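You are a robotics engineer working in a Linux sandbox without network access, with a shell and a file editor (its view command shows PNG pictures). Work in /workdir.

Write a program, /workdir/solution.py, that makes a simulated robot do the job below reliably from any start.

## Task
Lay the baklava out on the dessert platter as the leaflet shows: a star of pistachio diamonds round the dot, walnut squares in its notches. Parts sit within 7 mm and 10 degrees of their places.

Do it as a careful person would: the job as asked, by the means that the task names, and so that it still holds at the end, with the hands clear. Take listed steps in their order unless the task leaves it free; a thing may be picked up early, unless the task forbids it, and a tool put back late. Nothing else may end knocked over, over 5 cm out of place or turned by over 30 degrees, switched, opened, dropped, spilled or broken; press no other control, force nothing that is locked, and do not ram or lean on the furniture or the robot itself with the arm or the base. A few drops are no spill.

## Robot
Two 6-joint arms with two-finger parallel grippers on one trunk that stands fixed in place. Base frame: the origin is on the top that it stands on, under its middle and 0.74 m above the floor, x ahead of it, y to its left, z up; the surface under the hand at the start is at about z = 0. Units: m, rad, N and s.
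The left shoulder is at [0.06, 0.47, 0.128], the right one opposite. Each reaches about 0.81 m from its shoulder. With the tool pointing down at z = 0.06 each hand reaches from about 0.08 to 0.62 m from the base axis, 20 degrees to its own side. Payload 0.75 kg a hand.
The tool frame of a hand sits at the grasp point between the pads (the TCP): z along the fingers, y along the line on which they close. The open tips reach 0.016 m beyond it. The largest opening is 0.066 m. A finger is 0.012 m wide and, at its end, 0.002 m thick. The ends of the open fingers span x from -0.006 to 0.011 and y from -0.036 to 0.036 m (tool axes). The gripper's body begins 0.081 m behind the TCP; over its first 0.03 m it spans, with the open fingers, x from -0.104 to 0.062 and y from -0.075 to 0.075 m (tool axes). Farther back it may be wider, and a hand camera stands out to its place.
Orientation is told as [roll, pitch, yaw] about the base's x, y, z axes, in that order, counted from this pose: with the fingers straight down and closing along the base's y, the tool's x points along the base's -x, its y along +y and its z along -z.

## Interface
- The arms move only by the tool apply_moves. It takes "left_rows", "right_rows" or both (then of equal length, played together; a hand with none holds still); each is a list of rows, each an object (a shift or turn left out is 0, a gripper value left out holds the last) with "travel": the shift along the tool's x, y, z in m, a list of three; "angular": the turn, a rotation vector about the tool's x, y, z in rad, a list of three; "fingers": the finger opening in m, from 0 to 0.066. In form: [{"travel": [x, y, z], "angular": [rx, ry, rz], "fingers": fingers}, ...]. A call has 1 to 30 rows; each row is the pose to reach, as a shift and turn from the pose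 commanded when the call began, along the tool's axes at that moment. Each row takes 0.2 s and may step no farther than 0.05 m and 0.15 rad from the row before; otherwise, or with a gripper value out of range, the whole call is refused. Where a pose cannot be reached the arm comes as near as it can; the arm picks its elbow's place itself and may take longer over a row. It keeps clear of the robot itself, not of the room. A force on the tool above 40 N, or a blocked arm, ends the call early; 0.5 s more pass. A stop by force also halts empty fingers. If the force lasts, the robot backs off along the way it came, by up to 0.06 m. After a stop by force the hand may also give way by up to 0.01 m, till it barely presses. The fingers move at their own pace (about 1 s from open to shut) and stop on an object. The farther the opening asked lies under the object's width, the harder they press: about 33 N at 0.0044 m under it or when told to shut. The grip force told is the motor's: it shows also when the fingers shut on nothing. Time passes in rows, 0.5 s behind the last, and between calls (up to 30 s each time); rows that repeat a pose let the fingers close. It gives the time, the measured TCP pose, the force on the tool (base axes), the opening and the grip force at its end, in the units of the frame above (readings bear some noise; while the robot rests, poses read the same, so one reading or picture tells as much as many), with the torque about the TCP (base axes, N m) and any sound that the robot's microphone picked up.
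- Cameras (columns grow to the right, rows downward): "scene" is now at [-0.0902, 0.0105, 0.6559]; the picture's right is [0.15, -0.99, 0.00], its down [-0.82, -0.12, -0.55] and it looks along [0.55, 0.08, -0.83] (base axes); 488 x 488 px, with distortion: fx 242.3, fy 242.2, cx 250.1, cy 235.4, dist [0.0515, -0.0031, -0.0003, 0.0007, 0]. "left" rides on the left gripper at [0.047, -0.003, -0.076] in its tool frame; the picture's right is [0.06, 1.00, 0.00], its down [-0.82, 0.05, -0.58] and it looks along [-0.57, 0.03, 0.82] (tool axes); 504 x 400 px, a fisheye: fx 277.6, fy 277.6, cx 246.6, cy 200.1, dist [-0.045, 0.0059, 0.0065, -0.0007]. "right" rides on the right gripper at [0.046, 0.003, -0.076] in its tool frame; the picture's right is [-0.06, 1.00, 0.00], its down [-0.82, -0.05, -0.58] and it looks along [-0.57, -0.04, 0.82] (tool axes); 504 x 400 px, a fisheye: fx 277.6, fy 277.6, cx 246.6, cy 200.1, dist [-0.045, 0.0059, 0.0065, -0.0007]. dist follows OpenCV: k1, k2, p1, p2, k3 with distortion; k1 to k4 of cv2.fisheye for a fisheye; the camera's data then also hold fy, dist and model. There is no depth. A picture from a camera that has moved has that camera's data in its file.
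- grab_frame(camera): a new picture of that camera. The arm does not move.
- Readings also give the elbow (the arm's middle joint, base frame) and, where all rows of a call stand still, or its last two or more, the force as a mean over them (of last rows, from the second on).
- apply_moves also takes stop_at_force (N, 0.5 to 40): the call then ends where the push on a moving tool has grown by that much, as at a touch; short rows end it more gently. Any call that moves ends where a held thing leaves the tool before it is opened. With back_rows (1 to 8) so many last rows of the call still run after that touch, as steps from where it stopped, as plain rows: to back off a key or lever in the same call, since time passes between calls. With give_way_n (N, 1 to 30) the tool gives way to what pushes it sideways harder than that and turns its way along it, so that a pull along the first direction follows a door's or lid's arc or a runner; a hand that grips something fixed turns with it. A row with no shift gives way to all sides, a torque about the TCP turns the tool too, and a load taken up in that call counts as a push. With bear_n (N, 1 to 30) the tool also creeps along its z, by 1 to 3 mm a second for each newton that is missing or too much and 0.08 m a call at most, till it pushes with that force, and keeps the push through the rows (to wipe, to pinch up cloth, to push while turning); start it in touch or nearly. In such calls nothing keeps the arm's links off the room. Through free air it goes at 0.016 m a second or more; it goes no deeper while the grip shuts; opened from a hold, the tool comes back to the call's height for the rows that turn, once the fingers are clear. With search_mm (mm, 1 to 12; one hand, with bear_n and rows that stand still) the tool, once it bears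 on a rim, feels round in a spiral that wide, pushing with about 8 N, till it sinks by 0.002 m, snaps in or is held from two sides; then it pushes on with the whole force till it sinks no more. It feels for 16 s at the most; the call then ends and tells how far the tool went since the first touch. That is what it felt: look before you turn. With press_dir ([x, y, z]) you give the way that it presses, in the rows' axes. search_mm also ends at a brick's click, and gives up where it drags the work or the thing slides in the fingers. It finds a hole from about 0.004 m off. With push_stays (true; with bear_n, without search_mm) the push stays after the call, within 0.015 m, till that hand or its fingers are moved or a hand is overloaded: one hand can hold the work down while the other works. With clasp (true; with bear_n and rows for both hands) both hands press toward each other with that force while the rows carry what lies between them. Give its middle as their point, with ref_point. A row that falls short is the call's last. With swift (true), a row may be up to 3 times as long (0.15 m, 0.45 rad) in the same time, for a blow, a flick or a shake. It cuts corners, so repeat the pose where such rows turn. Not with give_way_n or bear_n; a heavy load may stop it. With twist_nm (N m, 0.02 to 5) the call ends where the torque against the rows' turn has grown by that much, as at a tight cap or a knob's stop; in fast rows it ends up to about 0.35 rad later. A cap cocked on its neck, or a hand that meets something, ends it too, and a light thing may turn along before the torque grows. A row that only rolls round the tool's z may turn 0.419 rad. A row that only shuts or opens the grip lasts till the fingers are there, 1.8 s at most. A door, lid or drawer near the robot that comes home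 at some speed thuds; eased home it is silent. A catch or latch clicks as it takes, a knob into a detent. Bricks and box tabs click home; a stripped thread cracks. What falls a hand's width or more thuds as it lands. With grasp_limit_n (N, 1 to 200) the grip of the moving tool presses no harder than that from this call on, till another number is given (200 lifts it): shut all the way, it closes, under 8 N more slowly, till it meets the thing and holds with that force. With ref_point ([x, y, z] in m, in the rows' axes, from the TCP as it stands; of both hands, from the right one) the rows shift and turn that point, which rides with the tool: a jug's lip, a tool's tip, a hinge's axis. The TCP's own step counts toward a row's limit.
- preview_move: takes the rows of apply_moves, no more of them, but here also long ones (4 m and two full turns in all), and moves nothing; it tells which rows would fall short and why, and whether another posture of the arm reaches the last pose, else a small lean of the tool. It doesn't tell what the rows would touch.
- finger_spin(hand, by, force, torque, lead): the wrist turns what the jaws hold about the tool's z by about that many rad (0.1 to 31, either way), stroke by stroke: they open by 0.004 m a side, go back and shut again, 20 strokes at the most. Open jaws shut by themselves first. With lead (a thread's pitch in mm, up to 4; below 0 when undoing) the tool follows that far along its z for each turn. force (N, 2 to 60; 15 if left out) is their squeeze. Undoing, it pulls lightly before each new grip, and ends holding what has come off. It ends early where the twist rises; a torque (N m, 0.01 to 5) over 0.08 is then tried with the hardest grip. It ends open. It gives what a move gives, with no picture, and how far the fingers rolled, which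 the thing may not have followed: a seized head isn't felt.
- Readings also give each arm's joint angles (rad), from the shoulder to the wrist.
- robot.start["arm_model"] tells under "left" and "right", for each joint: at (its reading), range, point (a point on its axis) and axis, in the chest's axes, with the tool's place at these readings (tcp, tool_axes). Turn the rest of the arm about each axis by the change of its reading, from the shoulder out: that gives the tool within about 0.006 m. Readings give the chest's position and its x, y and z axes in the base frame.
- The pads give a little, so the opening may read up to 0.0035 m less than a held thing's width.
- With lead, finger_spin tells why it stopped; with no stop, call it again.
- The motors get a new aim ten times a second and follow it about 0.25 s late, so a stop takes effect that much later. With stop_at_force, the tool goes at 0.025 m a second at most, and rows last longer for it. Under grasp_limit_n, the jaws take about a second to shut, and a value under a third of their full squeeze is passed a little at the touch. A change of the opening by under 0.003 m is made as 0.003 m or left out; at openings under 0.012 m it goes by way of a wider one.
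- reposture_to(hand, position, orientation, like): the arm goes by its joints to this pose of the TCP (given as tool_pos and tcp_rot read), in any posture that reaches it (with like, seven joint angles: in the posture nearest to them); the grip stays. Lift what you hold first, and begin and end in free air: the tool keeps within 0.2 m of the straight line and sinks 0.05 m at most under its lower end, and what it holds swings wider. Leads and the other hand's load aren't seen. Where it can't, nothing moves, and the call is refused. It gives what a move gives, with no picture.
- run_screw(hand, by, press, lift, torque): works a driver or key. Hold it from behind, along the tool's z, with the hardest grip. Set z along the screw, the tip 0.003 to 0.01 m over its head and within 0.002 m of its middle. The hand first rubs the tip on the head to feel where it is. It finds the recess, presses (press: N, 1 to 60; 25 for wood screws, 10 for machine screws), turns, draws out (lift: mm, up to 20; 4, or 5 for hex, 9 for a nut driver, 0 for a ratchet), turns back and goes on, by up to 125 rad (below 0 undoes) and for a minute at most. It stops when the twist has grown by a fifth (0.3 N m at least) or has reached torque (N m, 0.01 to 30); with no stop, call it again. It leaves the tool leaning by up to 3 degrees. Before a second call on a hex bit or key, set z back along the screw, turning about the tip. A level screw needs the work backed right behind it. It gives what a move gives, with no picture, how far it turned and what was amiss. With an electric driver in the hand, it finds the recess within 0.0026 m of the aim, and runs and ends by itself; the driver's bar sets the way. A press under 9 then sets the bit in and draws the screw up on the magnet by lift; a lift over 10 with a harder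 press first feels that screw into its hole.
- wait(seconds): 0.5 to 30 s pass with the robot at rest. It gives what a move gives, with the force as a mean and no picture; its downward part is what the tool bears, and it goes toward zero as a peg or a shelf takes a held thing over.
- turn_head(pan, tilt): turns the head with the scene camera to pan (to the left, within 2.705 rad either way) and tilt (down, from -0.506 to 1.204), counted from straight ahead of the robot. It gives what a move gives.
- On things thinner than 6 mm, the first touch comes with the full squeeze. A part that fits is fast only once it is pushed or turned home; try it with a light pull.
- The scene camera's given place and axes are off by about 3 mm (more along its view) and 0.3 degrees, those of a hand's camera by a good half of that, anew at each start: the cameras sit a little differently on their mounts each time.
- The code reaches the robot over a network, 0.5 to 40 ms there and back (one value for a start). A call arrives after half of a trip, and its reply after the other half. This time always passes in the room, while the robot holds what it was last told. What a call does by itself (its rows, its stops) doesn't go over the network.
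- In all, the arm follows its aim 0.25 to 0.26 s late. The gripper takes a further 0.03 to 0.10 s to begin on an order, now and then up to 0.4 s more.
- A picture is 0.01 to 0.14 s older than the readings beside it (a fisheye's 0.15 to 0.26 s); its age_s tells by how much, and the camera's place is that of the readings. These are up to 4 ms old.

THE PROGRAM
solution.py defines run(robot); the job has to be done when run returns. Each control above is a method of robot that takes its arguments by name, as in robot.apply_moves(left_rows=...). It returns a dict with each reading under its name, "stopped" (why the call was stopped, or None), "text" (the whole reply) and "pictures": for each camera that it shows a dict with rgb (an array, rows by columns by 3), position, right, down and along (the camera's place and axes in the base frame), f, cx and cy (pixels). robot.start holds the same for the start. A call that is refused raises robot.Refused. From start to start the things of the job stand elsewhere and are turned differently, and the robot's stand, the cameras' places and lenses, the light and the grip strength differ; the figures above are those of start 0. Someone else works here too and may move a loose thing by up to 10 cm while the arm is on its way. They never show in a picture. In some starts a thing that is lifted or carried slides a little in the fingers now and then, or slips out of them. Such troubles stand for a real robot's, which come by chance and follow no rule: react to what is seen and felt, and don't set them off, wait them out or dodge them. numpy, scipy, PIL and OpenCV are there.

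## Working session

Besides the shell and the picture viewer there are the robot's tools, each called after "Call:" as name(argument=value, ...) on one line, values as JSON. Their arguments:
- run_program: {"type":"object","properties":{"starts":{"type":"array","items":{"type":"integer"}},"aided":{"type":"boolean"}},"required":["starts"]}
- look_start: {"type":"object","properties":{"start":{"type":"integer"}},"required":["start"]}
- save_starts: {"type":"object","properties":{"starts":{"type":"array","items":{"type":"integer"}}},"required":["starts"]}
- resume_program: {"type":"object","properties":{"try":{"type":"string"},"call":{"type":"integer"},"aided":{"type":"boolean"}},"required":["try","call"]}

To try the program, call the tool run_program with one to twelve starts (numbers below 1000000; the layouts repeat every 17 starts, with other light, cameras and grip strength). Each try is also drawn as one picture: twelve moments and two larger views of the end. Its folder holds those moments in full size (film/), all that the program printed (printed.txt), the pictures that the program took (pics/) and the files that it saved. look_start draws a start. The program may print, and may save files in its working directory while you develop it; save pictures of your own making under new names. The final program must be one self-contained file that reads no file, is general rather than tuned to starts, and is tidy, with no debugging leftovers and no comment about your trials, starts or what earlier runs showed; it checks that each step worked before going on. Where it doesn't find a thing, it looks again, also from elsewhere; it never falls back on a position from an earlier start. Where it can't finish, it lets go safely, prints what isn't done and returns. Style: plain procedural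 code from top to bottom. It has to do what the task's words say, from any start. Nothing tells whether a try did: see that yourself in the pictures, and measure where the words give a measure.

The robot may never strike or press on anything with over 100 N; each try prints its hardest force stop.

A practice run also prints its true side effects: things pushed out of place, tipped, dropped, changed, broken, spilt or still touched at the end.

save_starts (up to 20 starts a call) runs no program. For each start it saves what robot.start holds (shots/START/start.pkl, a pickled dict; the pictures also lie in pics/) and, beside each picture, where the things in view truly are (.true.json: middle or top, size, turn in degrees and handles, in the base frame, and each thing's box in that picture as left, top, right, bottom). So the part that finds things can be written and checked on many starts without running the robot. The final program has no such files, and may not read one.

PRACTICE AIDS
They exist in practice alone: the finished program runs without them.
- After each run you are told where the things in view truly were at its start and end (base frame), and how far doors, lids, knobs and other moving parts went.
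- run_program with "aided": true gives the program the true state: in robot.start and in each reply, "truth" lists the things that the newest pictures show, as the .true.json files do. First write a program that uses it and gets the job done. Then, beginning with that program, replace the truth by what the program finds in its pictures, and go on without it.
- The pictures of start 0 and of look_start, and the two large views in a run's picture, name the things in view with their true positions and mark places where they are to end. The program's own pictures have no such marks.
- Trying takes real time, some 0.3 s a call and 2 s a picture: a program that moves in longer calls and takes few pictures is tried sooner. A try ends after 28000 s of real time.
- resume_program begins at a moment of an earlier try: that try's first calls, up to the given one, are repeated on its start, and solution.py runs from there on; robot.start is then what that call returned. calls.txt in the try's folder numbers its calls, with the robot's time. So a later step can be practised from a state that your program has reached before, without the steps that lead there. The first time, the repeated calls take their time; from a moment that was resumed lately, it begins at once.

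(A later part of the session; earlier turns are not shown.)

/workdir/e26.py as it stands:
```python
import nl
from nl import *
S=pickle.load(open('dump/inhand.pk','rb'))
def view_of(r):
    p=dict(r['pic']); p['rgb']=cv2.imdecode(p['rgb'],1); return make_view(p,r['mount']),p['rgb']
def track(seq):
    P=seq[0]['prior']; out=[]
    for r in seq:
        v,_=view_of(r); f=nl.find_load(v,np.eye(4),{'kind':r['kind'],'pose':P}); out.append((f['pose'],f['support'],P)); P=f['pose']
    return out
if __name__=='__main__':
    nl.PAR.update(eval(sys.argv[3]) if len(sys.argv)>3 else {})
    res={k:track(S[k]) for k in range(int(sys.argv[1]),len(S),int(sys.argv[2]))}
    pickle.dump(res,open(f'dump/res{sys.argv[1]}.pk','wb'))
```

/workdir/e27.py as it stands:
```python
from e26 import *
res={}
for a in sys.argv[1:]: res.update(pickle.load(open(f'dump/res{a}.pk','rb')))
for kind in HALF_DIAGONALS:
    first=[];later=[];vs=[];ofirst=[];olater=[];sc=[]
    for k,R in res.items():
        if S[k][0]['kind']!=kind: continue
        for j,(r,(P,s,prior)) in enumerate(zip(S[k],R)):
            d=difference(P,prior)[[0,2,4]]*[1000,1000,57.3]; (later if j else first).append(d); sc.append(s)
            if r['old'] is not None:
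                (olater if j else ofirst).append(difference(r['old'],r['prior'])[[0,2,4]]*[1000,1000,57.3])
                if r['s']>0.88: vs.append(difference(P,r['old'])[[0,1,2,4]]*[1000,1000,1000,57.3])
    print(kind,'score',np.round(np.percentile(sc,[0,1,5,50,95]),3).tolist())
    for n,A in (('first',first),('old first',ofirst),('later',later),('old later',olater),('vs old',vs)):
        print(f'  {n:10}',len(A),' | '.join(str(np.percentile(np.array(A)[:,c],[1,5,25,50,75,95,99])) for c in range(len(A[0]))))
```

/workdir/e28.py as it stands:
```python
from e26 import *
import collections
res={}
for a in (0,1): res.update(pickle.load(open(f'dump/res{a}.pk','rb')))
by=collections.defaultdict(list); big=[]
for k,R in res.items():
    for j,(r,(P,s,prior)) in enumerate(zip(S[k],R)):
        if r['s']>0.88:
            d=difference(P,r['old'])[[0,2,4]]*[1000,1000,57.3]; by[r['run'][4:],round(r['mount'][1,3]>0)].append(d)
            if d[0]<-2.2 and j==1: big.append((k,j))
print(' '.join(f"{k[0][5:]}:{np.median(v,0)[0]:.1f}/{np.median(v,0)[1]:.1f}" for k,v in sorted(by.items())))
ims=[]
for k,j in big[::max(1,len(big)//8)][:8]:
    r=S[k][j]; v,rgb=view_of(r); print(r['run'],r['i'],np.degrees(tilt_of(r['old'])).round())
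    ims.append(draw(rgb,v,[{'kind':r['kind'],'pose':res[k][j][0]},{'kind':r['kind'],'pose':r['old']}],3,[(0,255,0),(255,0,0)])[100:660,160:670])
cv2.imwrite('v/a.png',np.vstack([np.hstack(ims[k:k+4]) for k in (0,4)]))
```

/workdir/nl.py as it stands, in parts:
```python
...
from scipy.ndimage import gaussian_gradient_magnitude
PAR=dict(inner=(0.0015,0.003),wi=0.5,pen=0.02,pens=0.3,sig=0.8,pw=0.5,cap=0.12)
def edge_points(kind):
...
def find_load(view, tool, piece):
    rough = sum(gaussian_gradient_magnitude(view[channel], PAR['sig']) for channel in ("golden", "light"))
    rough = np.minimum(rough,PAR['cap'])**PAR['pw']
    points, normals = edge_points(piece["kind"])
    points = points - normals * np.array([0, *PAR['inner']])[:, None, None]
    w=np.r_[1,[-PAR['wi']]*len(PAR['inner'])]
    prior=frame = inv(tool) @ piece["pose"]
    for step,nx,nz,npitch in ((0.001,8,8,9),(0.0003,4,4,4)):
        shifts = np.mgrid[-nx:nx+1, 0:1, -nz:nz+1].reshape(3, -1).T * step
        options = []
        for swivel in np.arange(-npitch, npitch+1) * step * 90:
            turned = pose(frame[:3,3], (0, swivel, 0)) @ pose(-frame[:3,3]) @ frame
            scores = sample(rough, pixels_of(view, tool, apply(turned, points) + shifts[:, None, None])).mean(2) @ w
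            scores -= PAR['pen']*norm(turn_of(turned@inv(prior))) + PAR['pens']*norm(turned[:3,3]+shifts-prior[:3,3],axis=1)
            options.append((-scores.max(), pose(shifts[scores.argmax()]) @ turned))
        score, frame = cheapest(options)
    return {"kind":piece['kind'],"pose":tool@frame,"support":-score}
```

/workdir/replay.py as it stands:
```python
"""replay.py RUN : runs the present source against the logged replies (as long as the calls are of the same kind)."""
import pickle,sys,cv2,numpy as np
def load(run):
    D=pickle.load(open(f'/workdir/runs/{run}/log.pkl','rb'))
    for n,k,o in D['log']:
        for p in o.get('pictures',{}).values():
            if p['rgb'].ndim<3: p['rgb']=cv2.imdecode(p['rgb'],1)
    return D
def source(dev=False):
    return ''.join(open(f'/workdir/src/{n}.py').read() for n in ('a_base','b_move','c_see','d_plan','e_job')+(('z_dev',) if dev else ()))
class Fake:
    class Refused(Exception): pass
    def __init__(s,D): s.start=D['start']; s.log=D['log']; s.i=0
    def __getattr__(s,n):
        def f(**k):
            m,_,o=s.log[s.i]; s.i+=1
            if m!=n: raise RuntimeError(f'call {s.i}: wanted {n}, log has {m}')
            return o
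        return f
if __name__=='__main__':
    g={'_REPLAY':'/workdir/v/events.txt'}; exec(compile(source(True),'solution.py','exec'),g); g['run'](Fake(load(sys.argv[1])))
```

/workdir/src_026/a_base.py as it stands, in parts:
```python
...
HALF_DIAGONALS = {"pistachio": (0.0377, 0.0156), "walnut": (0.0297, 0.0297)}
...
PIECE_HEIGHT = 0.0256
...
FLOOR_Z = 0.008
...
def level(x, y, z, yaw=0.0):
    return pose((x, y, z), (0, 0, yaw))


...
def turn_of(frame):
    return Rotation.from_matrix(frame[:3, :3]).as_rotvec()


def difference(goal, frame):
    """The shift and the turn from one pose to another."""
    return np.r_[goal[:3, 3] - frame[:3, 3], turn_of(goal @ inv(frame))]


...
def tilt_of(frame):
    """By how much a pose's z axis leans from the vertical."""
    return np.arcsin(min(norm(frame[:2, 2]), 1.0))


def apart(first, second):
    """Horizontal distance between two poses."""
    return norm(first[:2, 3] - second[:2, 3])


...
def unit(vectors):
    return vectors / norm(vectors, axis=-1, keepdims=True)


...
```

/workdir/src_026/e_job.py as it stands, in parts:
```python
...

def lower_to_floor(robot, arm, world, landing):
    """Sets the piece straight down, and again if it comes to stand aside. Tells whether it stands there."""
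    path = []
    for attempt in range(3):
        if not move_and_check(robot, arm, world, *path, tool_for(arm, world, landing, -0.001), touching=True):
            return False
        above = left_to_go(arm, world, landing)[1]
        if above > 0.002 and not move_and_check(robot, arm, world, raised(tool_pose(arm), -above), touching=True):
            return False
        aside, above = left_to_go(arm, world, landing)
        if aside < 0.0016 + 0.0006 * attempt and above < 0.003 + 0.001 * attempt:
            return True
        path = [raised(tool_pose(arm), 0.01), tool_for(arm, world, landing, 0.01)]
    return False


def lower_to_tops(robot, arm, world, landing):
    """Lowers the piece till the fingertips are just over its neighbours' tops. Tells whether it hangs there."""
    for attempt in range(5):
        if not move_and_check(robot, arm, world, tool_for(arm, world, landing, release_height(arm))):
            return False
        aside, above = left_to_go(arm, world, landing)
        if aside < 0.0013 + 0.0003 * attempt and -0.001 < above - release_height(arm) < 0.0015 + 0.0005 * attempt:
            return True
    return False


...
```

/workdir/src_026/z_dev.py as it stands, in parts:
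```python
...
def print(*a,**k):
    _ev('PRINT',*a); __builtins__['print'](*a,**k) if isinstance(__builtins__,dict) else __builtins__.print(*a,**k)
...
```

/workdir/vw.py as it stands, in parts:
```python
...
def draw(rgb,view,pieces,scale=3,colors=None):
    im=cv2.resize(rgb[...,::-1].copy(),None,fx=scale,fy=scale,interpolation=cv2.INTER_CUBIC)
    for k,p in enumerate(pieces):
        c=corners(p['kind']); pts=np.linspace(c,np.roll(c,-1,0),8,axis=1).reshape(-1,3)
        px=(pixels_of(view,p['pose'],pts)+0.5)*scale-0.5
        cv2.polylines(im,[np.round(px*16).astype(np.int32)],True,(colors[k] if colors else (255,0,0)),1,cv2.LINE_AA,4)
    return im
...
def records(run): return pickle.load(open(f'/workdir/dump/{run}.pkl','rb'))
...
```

View /workdir/v/a.png

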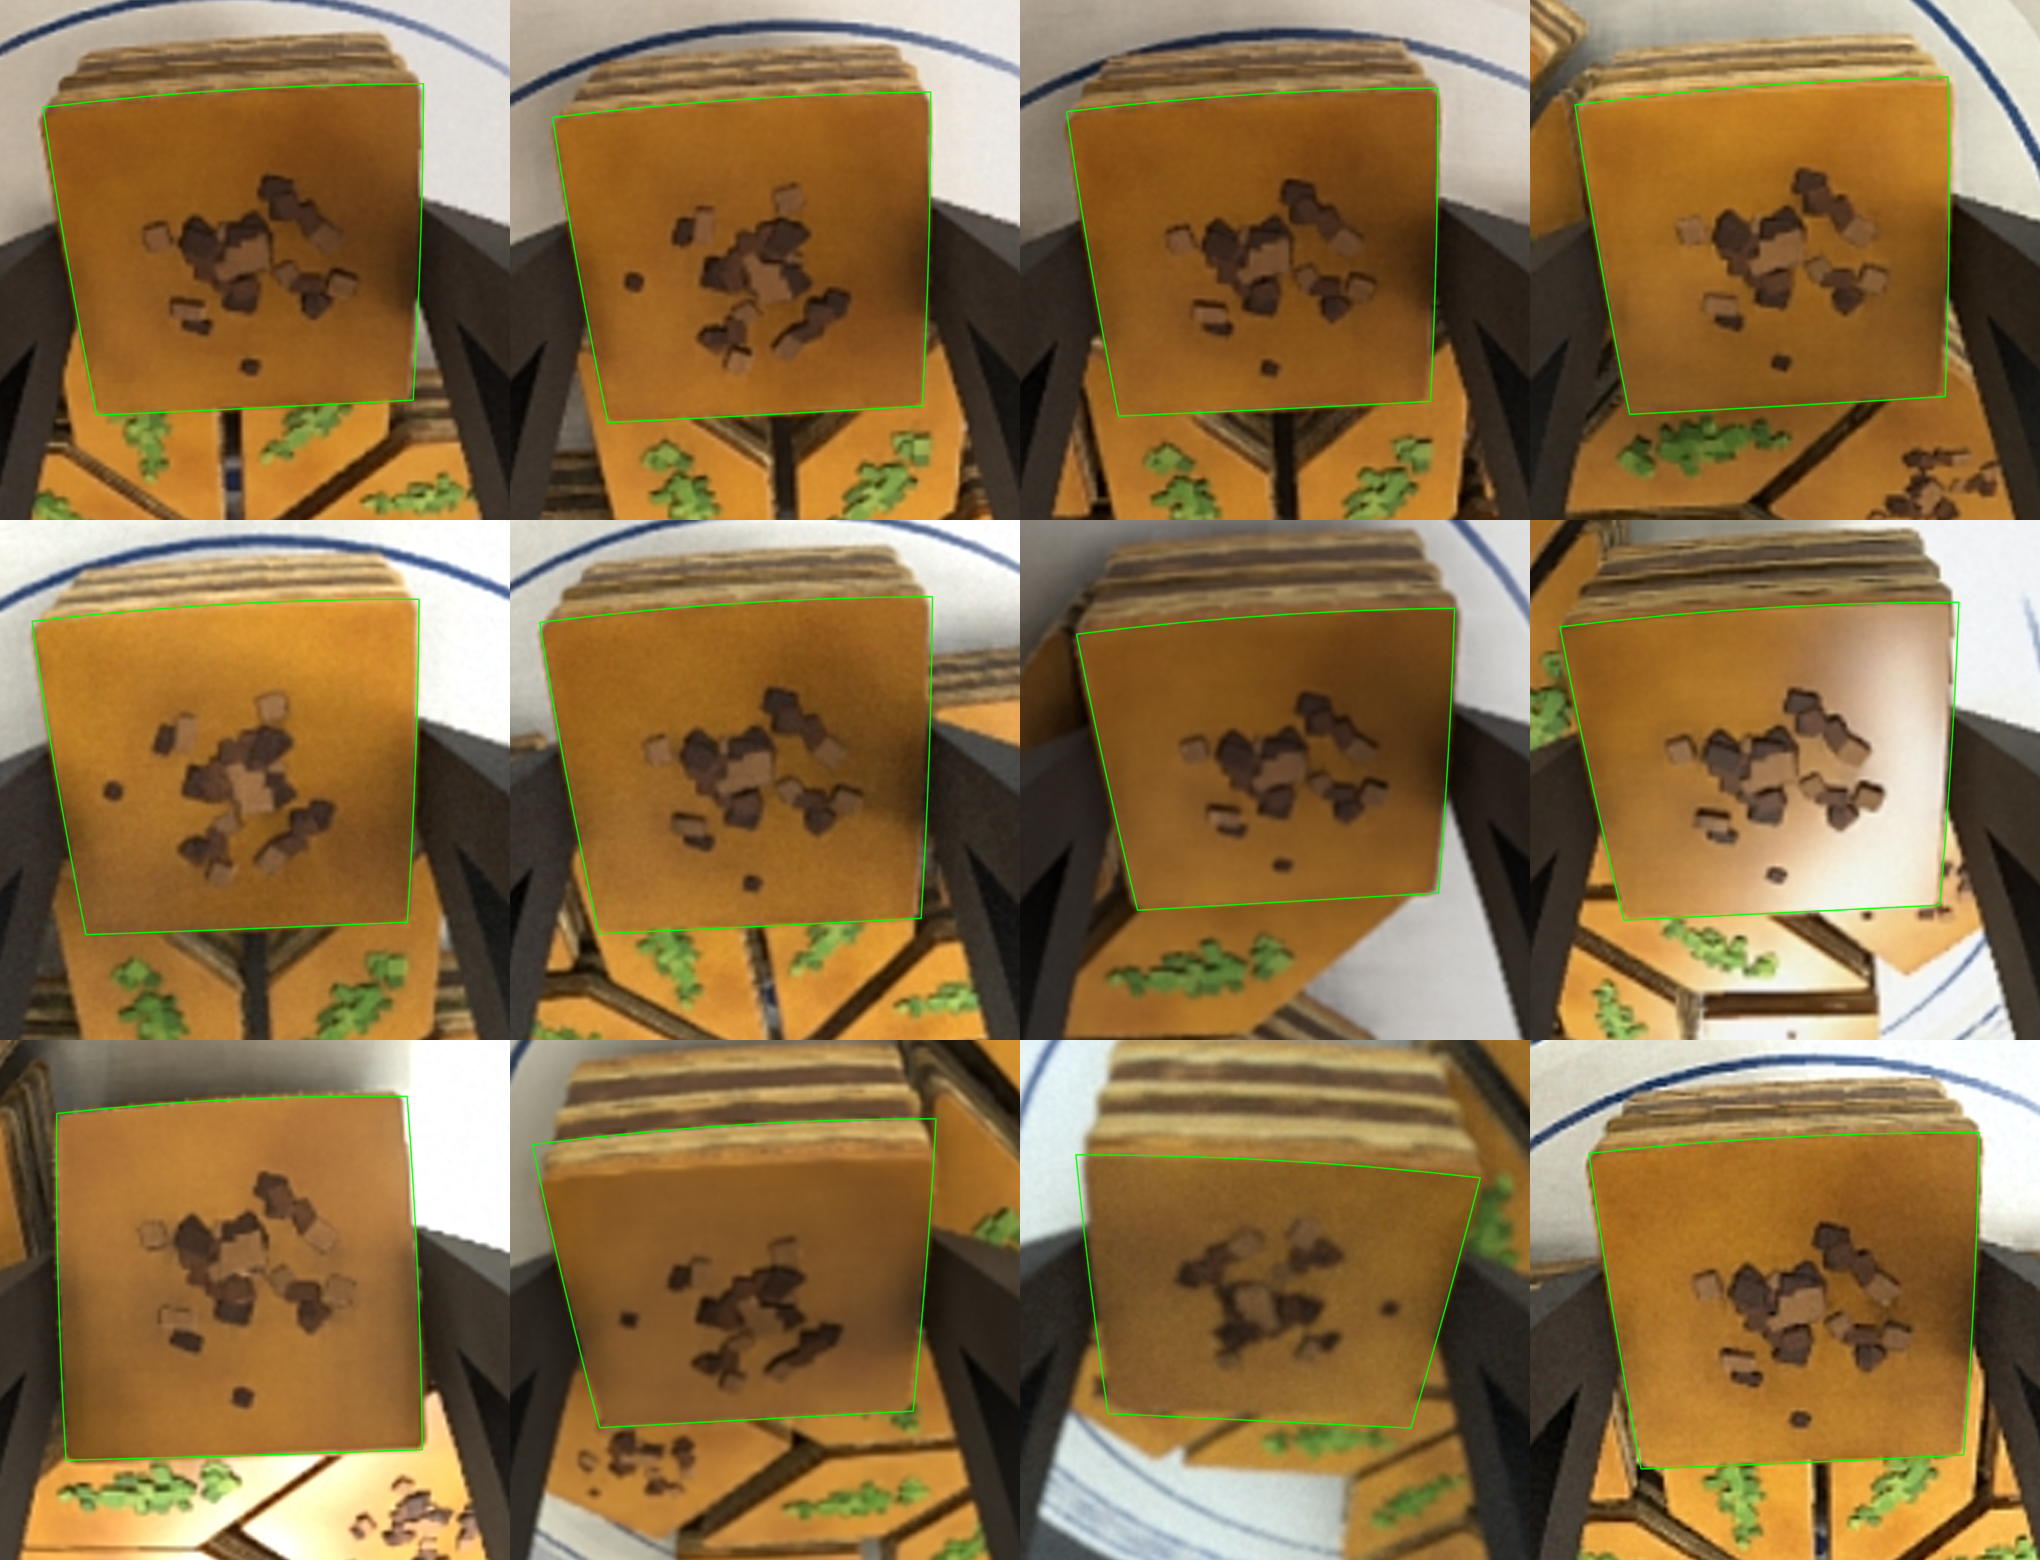

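```bash
cd /workdir; sed -i "s/,round(r\['mount'\]\[1,3\]>0)\]/,0]/" e28.py; python3 e28.py && python3 -c "
import cv2; im=cv2.imread('/workdir/v/a.png'); cv2.imwrite('/workdir/v/a.png',cv2.resize(im,None,fx=0.8,fy=0.8,interpolation=cv2.INTER_AREA))"
```

```text
17:-0.4/0.9 19:-0.6/1.0 20:-0.2/1.1 21:-0.4/0.8 22:-0.8/1.4 23:-0.6/1.1 24:-0.8/1.1 26:-0.4/0.9 28:-0.9/0.7 29:-0.7/0.9 31:-0.6/1.2 32:-0.7/1.6 35:-0.8/1.2 37:-0.4/1.1 38:-0.3/0.8 39:-0.6/1.2 40:-0.7/1.1 41:-0.8/1.2 42:-0.5/0.9 44:-0.6/1.0 45:-1.0/1.0 47:-0.6/1.2 48:-0.8/1.2 50:-0.6/1.0 51:-0.5/0.6 53:-0.9/1.0 54:-0.9/1.2 55:-0.4/1.0 56:-0.8/1.4 58:-0.8/0.9 60:-0.6/1.2 62:-0.9/0.8 63:-0.5/0.9 65:-1.2/1.3 66:-1.1/1.7
024_start20 390 30.0
024_start21 209 14.0
024_start29 142 6.0
026_start45 68 15.0
026_start45 112 15.0
027_start58 479 14.0
027_start62 112 15.0
027_start66 139 7.0
```

View /workdir/v/a.png

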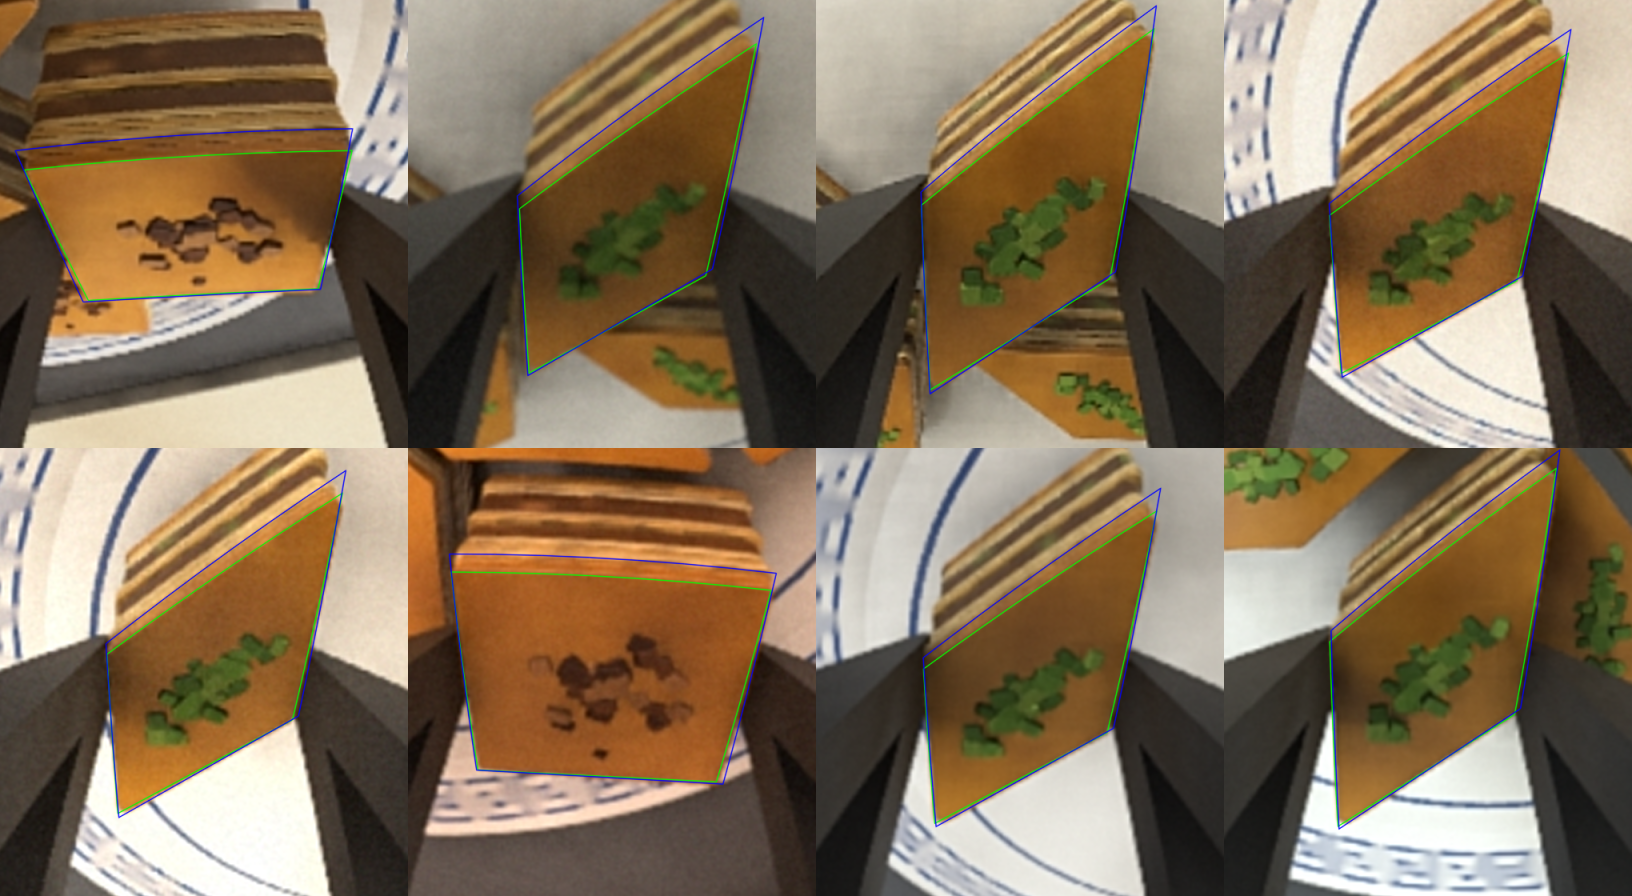

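```bash
cd /workdir; cat > e29.py <<'EOF'
"""ground truth for the last picture of each sequence: landed pose in the tool frame"""
from vw import *
S=pickle.load(open('dump/inhand.pk','rb')); G={}; cur=None
for k,seq in enumerate(S):
    r=seq[-1]; run=r['run']
    if run!=cur: cur=run; R=records(run); ev=open(f'runs/{run}/events.txt').read().split('\n')
    L=[l for l in ev if l.startswith(f"{r['i']} ")]
    how=[l.split()[1] for l in L if re.match(r'\d+ lower_to_\w+ True',l)]
    m=[re.match(r'(\d+) measure_platter (\w+) True (\[.*?\]) yaw (\S+) tilt (\[.*?\]) drop (\S+)',l) for l in L]; m=[x for x in m if x]
    if not how or not m or r['old'] is None: continue
    m=m[0]; tool=[x for x in R if x['what']=='follow' and x['i']==r['i']][0]['tool'].copy()
    above=float([l for l in L if 'left_to_go' in l][-1].split()[3])/1000
    tool[2,3]+=FLOOR_Z+PIECE_HEIGHT+above-(tool@r['old'])[2,3]
    nxt=[x for x in R if x['what']=='survey' and x['i']>r['i']]
    if not nxt: continue
    # the near view's yaw is less sure than the survey's: use the survey's turn of the platter relative to the near view as it was used
    plat=level(*np.array(eval(m[3]))/1000,np.radians(float(m[4])))
    c=[plat@p['pose'] for p in nxt[0]['res'] if p['kind']==r['kind']]
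    if not c: continue
    c=min(c,key=lambda p:apart(p,tool@r['old']))
    if apart(c,tool@r['old'])>0.008: continue
    c[2,3]=FLOOR_Z+PIECE_HEIGHT
    G[k]=(how[0],tool,c)
pickle.dump(G,open('dump/gt.pk','wb')); print(len(G))
EOF
python3 e29.py; cat > e30.py <<'EOF'
from e26 import *
G=pickle.load(open('dump/gt.pk','rb'))
def report(res):
  for kind in HALF_DIAGONALS:
    for how in ('lower_to_floor','lower_to_tops'):
      for name in ('old','new'):
        E=[]
        for k,(h,tool,c) in G.items():
            if h!=how or S[k][0]['kind']!=kind or k not in res: continue
            P=S[k][-1]['old'] if name=='old' else res[k][-1][0]
            d=(tool@P-c)[:3,3]; x=unit(tool[:3,0]*[1,1,0]); y=np.cross(x,[0,0,1])
            E.append([d@x*1000,d@y*1000,d[2]*1000,np.degrees(tilt_of(tool@P))])
        E=np.array(E); print(kind[0],how[9:],name,len(E),' | '.join(str(np.percentile(E[:,c],[5,25,50,75,95])) for c in range(3)))
if __name__=='__main__':
    res={}
    for a in sys.argv[1:]: res.update(pickle.load(open(f'dump/res{a}.pk','rb')))
    report(res)
EOF
python3 e30.py 0 1
```

```text
679
p floor old 193 [-1.7 -1.  -0.5  0.2  1. ] | [-0.6 -0.1  0.1  0.3  0.6] | [-1.3 -0.8 -0.2  0.2  0.9]
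p floor new 193 [-3.  -1.9 -1.5 -1.1 -0.5] | [-0.7 -0.3  0.   0.3  0.6] | [-2.7 -2.  -1.6 -1.  -0.1]
p tops old 141 [-1.9 -1.  -0.4 -0.   0.8] | [-1.2 -0.2  0.2  0.7  1.4] | [ 6.8  8.9  9.6 10.9 13.1]
p tops new 141 [-2.9 -1.9 -1.4 -0.7  0.2] | [-1.4 -0.3  0.2  0.5  1.2] | [ 5.5  7.7  8.5  9.7 11.7]
w floor old 62 [-2.2 -1.4 -1.1 -0.4  0.2] | [-1.  -0.7 -0.4 -0.1  0.5] | [-0.9 -0.4 -0.2  0.3  1.6]
w floor new 62 [-3.3 -2.3 -1.8 -1.4 -0.8] | [-0.7 -0.4 -0.1  0.1  0.6] | [-2.3 -1.6 -1.2 -0.9  0.1]
w tops old 283 [-2.8 -1.8 -1.3 -0.7  0.7] | [-0.7 -0.3  0.1  0.5  1.1] | [ 6.1  8.9  9.9 10.9 12.5]
w tops new 283 [-4.4 -3.3 -2.5 -1.8 -0.7] | [-0.6 -0.2  0.2  0.5  1.3] | [ 4.4  7.5  8.7  9.7 11.3]
```

```bash
cd /workdir; python3 - <<'EOF'
s=open('nl.py').read()
s=s.replace("points = points - normals * np.array([0, *PAR['inner']])[:, None, None]","points = points - normals * np.array([PAR['inset'], *PAR['inner']])[:, None, None]")
s=s.replace("PAR['pen']*norm(turn_of(turned@inv(prior)))","PAR['pen']*norm(turn_of(turned@inv(prior)))**0.5")
s=s.replace("PAR=dict(inner=(0.0015,0.003),wi=0.5,pen=0.02,","PAR=dict(inset=0.0004,inner=(0.002,0.0035),wi=0.5,pen=0.04,")
open('nl.py','w').write(s)
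EOF
export OMP_NUM_THREADS=1 OPENBLAS_NUM_THREADS=1; time (python3 e26.py 0 4 & python3 e26.py 1 4 "dict(inset=0.0006,inner=(0.0022,0.0037),pen=0.03)"; wait); for a in 0 1; do python3 e27.py $a | grep -v "  old"; python3 e30.py $a; done
```

```text
pistachio score [0.141, 0.153, 0.176, 0.213, 0.24]
  first      87 [-1.7 -1.3 -0.3  0.3  1.   2.2  2.7] | [-3.3 -2.7 -2.  -1.3 -0.4  0.9  1.8] | [-0.  -0.  -0.   0.   0.   1.5  1.8]
  later      220 [-0.7 -0.3  0.   0.   0.3  0.6  0.7] | [-1.6 -0.9 -0.3  0.   0.   0.6  1.1] | [-1.5 -0.  -0.   0.   0.   0.   1.3]
  vs old     260 [-1.5 -1.   0.1  0.7  1.1  1.5  1.7] | [-0.5 -0.4 -0.2 -0.1 -0.   0.4  0.5] | [-2.8 -2.5 -2.  -1.6 -1.  -0.   1.3] | [-1.6 -1.1 -0.5 -0.   0.4  3.   3.7]
walnut score [0.087, 0.1, 0.155, 0.195, 0.226]
  first      91 [-2.4 -2.1 -0.6  0.   0.7  1.5  2.3] | [-2.7 -2.4 -1.4 -0.7  0.4  4.   5. ] | [-3.5 -1.5 -0.   0.   0.   1.5  3.1]
  later      288 [-1.  -0.3  0.   0.   0.   0.5  1.2] | [-1.1 -0.6 -0.   0.   0.   0.6  1.1] | [-7.4 -1.5 -0.   0.   0.   0.   1.5]
  vs old     113 [-2.3 -1.6 -0.9  0.2  0.5  0.9  1.1] | [-0.2 -0.2 -0.   0.1  0.3  0.4  0.5] | [-1.9 -1.6 -1.2 -0.8 -0.2  0.6  1.2] | [-0.7 -0.3  0.6  1.8  3.   4.2  6.6]
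p floor old 48 [-1.5 -0.9 -0.4  0.2  1. ] | [-0.5 -0.2  0.1  0.2  0.6] | [-1.1 -0.7 -0.2  0.3  1. ]
p floor new 48 [-1.1 -0.4 -0.1  0.2  1. ] | [-0.8 -0.3 -0.   0.2  0.7] | [-0.1  0.4  0.8  1.4  2.3]
p tops old 37 [-2.2 -1.  -0.3  0.1  0.7] | [-1.4 -0.1  0.3  0.5  1.4] | [ 8.3  9.1  9.5 10.9 12.2]
p tops new 37 [-1.3 -0.2  0.3  0.7  1.5] | [-1.8 -0.3  0.2  0.5  1.2] | [ 9.7 10.5 11.4 12.5 13.6]
w floor old 10 [-1.4 -1.3 -1.1 -0.7  2. ] | [-0.8 -0.7 -0.1  0.   0.6] | [-1.  -0.6 -0.3 -0.2  0.6]
w floor new 10 [-2.  -1.3 -0.9 -0.3 -0. ] | [-0.4 -0.2  0.1  0.2  0.8] | [0.1 0.3 0.7 1.  1.4]
w tops old 79 [-2.9 -2.1 -1.4 -0.7  1.2] | [-0.8 -0.3  0.1  0.4  0.9] | [ 4.9  8.2 10.  11.  12.9]
w tops new 79 [-3.7 -2.7 -1.6 -1.   0.8] | [-0.6 -0.2  0.2  0.5  1.2] | [ 6.   8.8 10.5 11.4 13.1]
pistachio score [0.135, 0.156, 0.176, 0.214, 0.235]
  first      87 [-0.9 -0.5  0.3  1.   1.5  2.5  3.4] | [-5.4 -4.3 -3.4 -2.4 -1.6 -0.3  0.4] | [-1.5 -0.  -0.   0.   0.   1.5  3.2]
  later      213 [-0.6 -0.3  0.   0.   0.   0.3  0.9] | [-1.4 -0.7 -0.3  0.   0.   0.6  0.9] | [-0. -0. -0.  0.  0.  0.  0.]
  vs old     246 [-0.4 -0.1  0.9  1.4  1.8  2.2  2.7] | [-0.4 -0.4 -0.2 -0.1  0.   0.3  0.5] | [-4.3 -4.  -3.3 -2.8 -2.4 -1.5 -1. ] | [-2.8 -1.2 -0.5 -0.1  0.4  1.7  2.9]
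walnut score [0.151, 0.16, 0.169, 0.2, 0.229]
  first      91 [-1.3 -1.1 -0.2  0.4  1.2  1.7  2.1] | [-4.3 -3.5 -2.8 -1.9 -1.1  1.   3.3] | [-3.1 -2.6 -0.   0.   0.   0.8  1.5]
  later      277 [-0.3 -0.3  0.   0.   0.   0.3  1.2] | [-1.1 -0.6  0.   0.   0.   0.6  0.9] | [-5.2 -1.5 -0.   0.   0.   0.   0. ]
  vs old     109 [-1.8 -1.   0.2  0.8  1.   1.3  1.5] | [-0.2 -0.1  0.   0.2  0.3  0.5  0.5] | [-2.8 -2.6 -2.  -1.7 -1.4 -0.4 -0.2] | [-1.3 -0.8  0.4  1.4  2.6  5.1  7.4]
p floor old 48 [-1.6 -1.1 -0.7  0.   0.9] | [-0.6 -0.1  0.1  0.4  0.7] | [-1.4 -0.8 -0.4  0.   0.6]
p floor new 48 [-0.2  0.2  0.5  0.9  2.2] | [-0.6 -0.2  0.2  0.3  0.7] | [1.1 1.5 1.9 2.4 3.1]
p tops old 33 [-1.3 -0.6 -0.3  0.1  1. ] | [-1.2 -0.1  0.2  0.6  1. ] | [ 6.5  8.6  9.6 11.1 13.3]
p tops new 33 [-0.4  0.2  1.   1.4  3.2] | [-1.1 -0.3  0.2  0.6  0.9] | [ 9.4 11.5 12.5 14.1 15.6]
w floor old 20 [-1.8 -1.2 -1.1 -0.7 -0.2] | [-1.1 -0.6 -0.4 -0.3  0.1] | [-0.8 -0.2 -0.1  0.4  1.8]
w floor new 20 [-2.1 -0.9 -0.5 -0.3  0.1] | [-0.8 -0.3 -0.1  0.   0.2] | [0.8 1.2 2.  2.6 2.8]
w tops old 67 [-2.8 -2.  -1.4 -0.9  0. ] | [-0.6 -0.2  0.1  0.4  1.1] | [ 7.4  9.1 10.2 11.  11.8]
w tops new 67 [-3.3 -1.9 -1.1 -0.5  0.5] | [-0.4 -0.1  0.3  0.6  1.5] | [ 8.9 10.6 11.7 12.5 13.5]
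real	2m34.703s
user	3m46.936s
sys	0m32.547s
```

```bash
cd /workdir; export OMP_NUM_THREADS=1 OPENBLAS_NUM_THREADS=1; P="dict(inset=0.0003,pen=0.03)"; time (python3 e26.py 0 2 "$P" & python3 e26.py 1 2 "$P"; wait); python3 e27.py 0 1 | grep -v "  old"; python3 e30.py 0 1 | grep new; cat > e31.py <<'EOF'
from e26 import *
res={}
for a in (0,1): res.update(pickle.load(open(f'dump/res{a}.pk','rb')))
big=[]
for k,R in sorted(res.items()):
    D=[difference(P,prior)[[0,2,4]]*[1000,1000,57.3] for P,s,prior in R]
    if any(abs(d[2])>4.5 or s<0.135 or (j and abs(d[0])>1.9) for j,(d,(P,s,_)) in enumerate(zip(D,R))):
        print(k,S[k][0]['run'][4:],S[k][0]['i'],S[k][0]['kind'][0],' '.join(f"({d[0]:.0f} {d[1]:.0f} {d[2]:.0f} s{s*100:.0f})" for d,(P,s,_) in zip(D,R)))
EOF
python3 e31.py
```

```text
pistachio score [0.133, 0.154, 0.178, 0.215, 0.24]
  first      351 [-2.4 -1.7 -0.7  0.   0.7  1.7  2.6] | [-3.4 -2.7 -1.7 -0.9  0.   1.4  2.4] | [-2.3 -0.  -0.   0.   0.   1.5  2.3]
  later      873 [-1.2 -0.3  0.   0.   0.   0.4  1. ] | [-1.4 -0.9 -0.3  0.   0.   0.6  2.1] | [-1.5 -0.  -0.   0.   0.   0.   1.5]
  vs old     1016 [-1.8 -1.4 -0.2  0.4  0.9  1.4  1.8] | [-0.5 -0.4 -0.2 -0.1  0.   0.4  0.5] | [-2.6 -2.2 -1.6 -1.1 -0.5  0.6  1.3] | [-2.3 -1.2 -0.5 -0.   0.6  2.6  3.9]
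walnut score [0.091, 0.141, 0.161, 0.2, 0.23]
  first      360 [-2.8 -2.  -1.   0.   0.6  1.6  2.1] | [-2.9 -2.3 -1.1 -0.4  0.4  3.1  5. ] | [-5.2 -3.1 -0.  -0.   0.   1.5  2.2]
  later      1098 [-1.  -0.3  0.   0.   0.   0.6  1.3] | [-1.3 -0.9  0.   0.   0.   0.6  1. ] | [-5.2 -1.5 -0.   0.   0.   0.   1.5]
  vs old     410 [-2.8 -1.9 -0.8  0.1  0.4  0.8  0.9] | [-0.2 -0.2  0.   0.2  0.3  0.4  0.5] | [-1.8 -1.5 -0.9 -0.5  0.   1.1  1.7] | [-1.2 -0.3  0.5  1.5  2.8  4.8  7.6]
p floor new 193 [-1.7 -0.9 -0.5 -0.1  0.8] | [-0.6 -0.3  0.   0.3  0.7] | [-0.8 -0.2  0.3  0.9  1.8]
p tops new 141 [-2.1 -0.8 -0.2  0.5  1.4] | [-1.5 -0.3  0.2  0.6  1.2] | [ 7.8 10.  10.8 11.9 13.6]
w floor new 62 [-2.8 -1.5 -1.  -0.7 -0.1] | [-0.7 -0.4 -0.1  0.1  0.6] | [-0.5  0.1  0.6  1.1  1.7]
w tops new 283 [-3.5 -2.5 -1.6 -0.9  0. ] | [-0.6 -0.1  0.2  0.5  1.4] | [ 6.   9.1 10.3 11.3 12.7]
58 start20 427 w (-1 0 2 s19) (0 0 -0 s19) (0 0 -0 s19) (0 0 -0 s19) (0 0 -0 s19) (0 -0 -0 s19) (0 0 -0 s19) (-0 1 -0 s19) (0 -0 -0 s19) (4 2 -7 s17) (0 0 -0 s18) (0 0 -0 s17) (-2 0 5 s19)
92 start22 238 w (-0 -0 0 s17) (0 0 0 s17) (0 0 0 s19) (1 -1 0 s20) (0 0 -9 s20)
96 start22 350 w (3 -2 -5 s17) (0 0 -0 s17) (0 -0 -0 s18) (0 0 -0 s19) (-1 0 -0 s21) (0 0 -4 s20) (1 -6 -2 s20)
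98 start22 397 w (1 -1 -0 s16) (-1 1 -0 s18) (0 0 -0 s20) (1 -1 -5 s20) (0 -0 -2 s21) (0 -1 -2 s20)
100 start22 448 w (1 0 0 s16) (0 0 0 s16) (0 0 0 s19) (-1 1 0 s19) (1 -1 -9 s19) (1 -1 -3 s21)
166 start28 179 p (2 -3 0 s19) (0 0 0 s19) (-3 3 2 s21)
244 start35 135 p (-0 -1 -0 s20) (2 -2 -0 s21) (0 0 -0 s22) (0 0 -0 s21)
273 start37 464 w (-2 -1 0 s20) (0 0 0 s21) (0 0 0 s23) (1 -1 -5 s23)
275 start37 511 w (0 -0 -2 s18) (0 -0 0 s18) (1 0 -10 s19) (2 1 -27 s22) (0 0 -0 s24) (0 0 -0 s23) (0 0 -0 s24) (0 0 -0 s23) (0 -1 -0 s23) (0 0 -0 s23) (0 0 -0 s22) (1 0 -9 s21) (0 0 0 s23) (0 0 0 s23) (0 0 0 s23) (0 0 0 s23)
309 start39 199 w (-2 -1 0 s19) (0 0 0 s19) (0 0 0 s22) (0 0 -5 s21) (0 -0 -0 s22) (1 -1 -5 s23)
311 start39 244 w (1 1 -0 s19) (0 0 -0 s19) (0 0 -0 s20) (0 0 -0 s21) (1 -1 -5 s22) (0 -2 -4 s23)
314 start39 317 w (2 -2 -0 s16) (0 0 -0 s16) (-2 1 3 s16) (0 0 0 s17) (0 0 0 s18)
315 start39 343 w (-0 -0 0 s17) (-1 1 2 s18) (0 -1 -7 s22) (0 0 0 s22)
319 start39 428 w (0 -2 0 s18) (0 0 0 s18) (0 0 0 s20) (-1 1 2 s21) (0 0 0 s22) (0 -1 -5 s22)
356 start41 385 w (1 -1 0 s14) (-3 3 2 s14) (0 0 -0 s15) (0 0 -0 s15) (0 0 -0 s15)
360 start41 501 w (-2 2 -0 s19) (0 -1 2 s18) (1 0 -5 s19) (1 -1 2 s19) (0 0 -0 s20) (0 0 -0 s20) (0 0 -0 s20)
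380 start42 449 w (1 -1 -7 s21) (0 0 0 s22) (-0 0 0 s23) (0 0 0 s23) (0 0 0 s23) (0 0 0 s22)
406 start45 26 p (2 -2 -0 s19) (0 0 -0 s18) (0 -1 -0 s17) (-3 3 2 s20)
412 start45 155 p (2 -1 -0 s16) (0 -0 -0 s16) (0 -0 -0 s14) (-3 3 2 s19)
415 start45 223 p (2 -2 0 s18) (0 0 0 s18) (0 -1 0 s17) (-3 3 2 s20)
419 start45 317 p (-1 -1 0 s15) (0 0 0 s14) (0 0 0 s13) (0 0 0 s15) (0 -0 0 s15)
438 start47 251 w (1 -1 -5 s21) (0 0 -0 s22) (0 0 -0 s23) (-0 1 -0 s23)
463 start50 374 w (0 3 -5 s20) (0 0 0 s22) (0 0 0 s22)
477 start48 248 w (-1 -1 -2 s18) (0 0 0 s18) (-0 1 0 s21) (0 -0 0 s21) (0 0 0 s21) (0 -1 0 s21) (0 0 0 s20) (0 0 -7 s20) (0 -1 0 s22)
537 start54 239 w (-0 -2 -0 s18) (0 0 -0 s19) (0 0 -0 s20) (0 0 -5 s20) (0 0 0 s21)
562 start55 344 p (-0 -2 0 s16) (-1 4 -29 s14) (2 -2 -9 s14) (-0 2 -0 s15) (0 -0 -0 s16) (0 0 -0 s16)
566 start55 465 w (-1 2 -9 s22) (0 0 -0 s21) (0 -0 -0 s19) (0 0 -0 s19)
568 start55 511 w (-1 -1 -0 s19) (1 0 -8 s20) (2 1 -27 s19) (0 1 -5 s22)
579 start56 205 w (-2 1 0 s18) (0 0 0 s17) (0 0 0 s21) (0 0 0 s20) (1 -1 0 s21) (0 0 -5 s21)
585 start56 376 w (1 -2 0 s17) (-1 1 2 s17) (0 0 -0 s21) (0 -1 -5 s21)
628 start62 27 p (1 -2 -0 s20) (-0 0 -0 s20) (-1 -1 5 s20) (-1 1 -2 s21)
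630 start62 69 p (2 -3 -0 s20) (0 0 -0 s20) (0 0 -0 s19) (-3 3 2 s21)
635 start62 175 p (2 -1 -0 s20) (0 0 -0 s20) (-1 -1 5 s20) (-0 0 0 s21)
639 start62 259 p (1 -3 -0 s20) (0 0 -0 s19) (-3 3 -0 s21)
670 start63 500 w (-2 1 -14 s19) (0 -0 -0 s19) (0 0 -0 s19)
688 start65 411 w (-0 2 4 s10) (-0 0 0 s10) (0 0 0 s10) (0 0 0 s11) (1 -1 2 s12) (0 -1 -0 s9) (0 0 -0 s12) (0 -0 -0 s9)
697 start66 111 p (-2 -0 0 s20) (2 -3 0 s22) (0 0 0 s21) (0 0 0 s21) (0 0 0 s22)
706 start66 310 w (-1 -1 0 s22) (0 -0 0 s21) (0 -0 -5 s21) (0 -0 0 s22) (0 0 -4 s22)
real	4m43.194s
user	7m15.487s
sys	0m51.553s
```

```bash
cd /workdir; cat > e32.py <<'EOF'
from e26 import *
res={}
for a in (0,1): res.update(pickle.load(open(f'dump/res{a}.pk','rb')))
ims=[]
for k,j in eval(sys.argv[1]):
    r=S[k][j]; v,rgb=view_of(r); print(k,j,r['run'],r['i'],round(r['z']*1000),f"old s {r['s']:.2f}")
    P=[{'kind':r['kind'],'pose':res[k][j][0]}]+([{'kind':r['kind'],'pose':r['old']}] if r['old'] is not None else [])
    ims.append(cv2.resize(draw(rgb,v,P,3,[(0,255,0),(255,0,0)])[60:700,120:720],None,fx=0.66,fy=0.66,interpolation=cv2.INTER_AREA))
cv2.imwrite('v/a.png',np.vstack([np.hstack(ims[k:k+4]) for k in range(0,len(ims),4)]))
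EOF
python3 e32.py "[(562,0),(562,1),(562,2),(562,5),(670,0),(688,0),(566,0),(58,9),(406,2),(406,3),(92,3),(92,4)]"
```

```text
562 0 027_start55 344 86 old s 0.66
562 1 027_start55 347 65 old s 0.66
562 2 027_start55 349 65 old s 0.64
562 5 027_start55 360 55 old s 0.77
670 0 027_start63 500 85 old s 0.61
688 0 027_start65 411 85 old s 0.50
566 0 027_start55 465 86 old s 0.75
58 9 024_start20 463 85 old s 0.86
406 2 026_start45 31 63 old s 1.00
406 3 026_start45 33 44 old s 0.94
92 3 024_start22 245 44 old s 0.94
92 4 024_start22 247 42 old s 0.92
```

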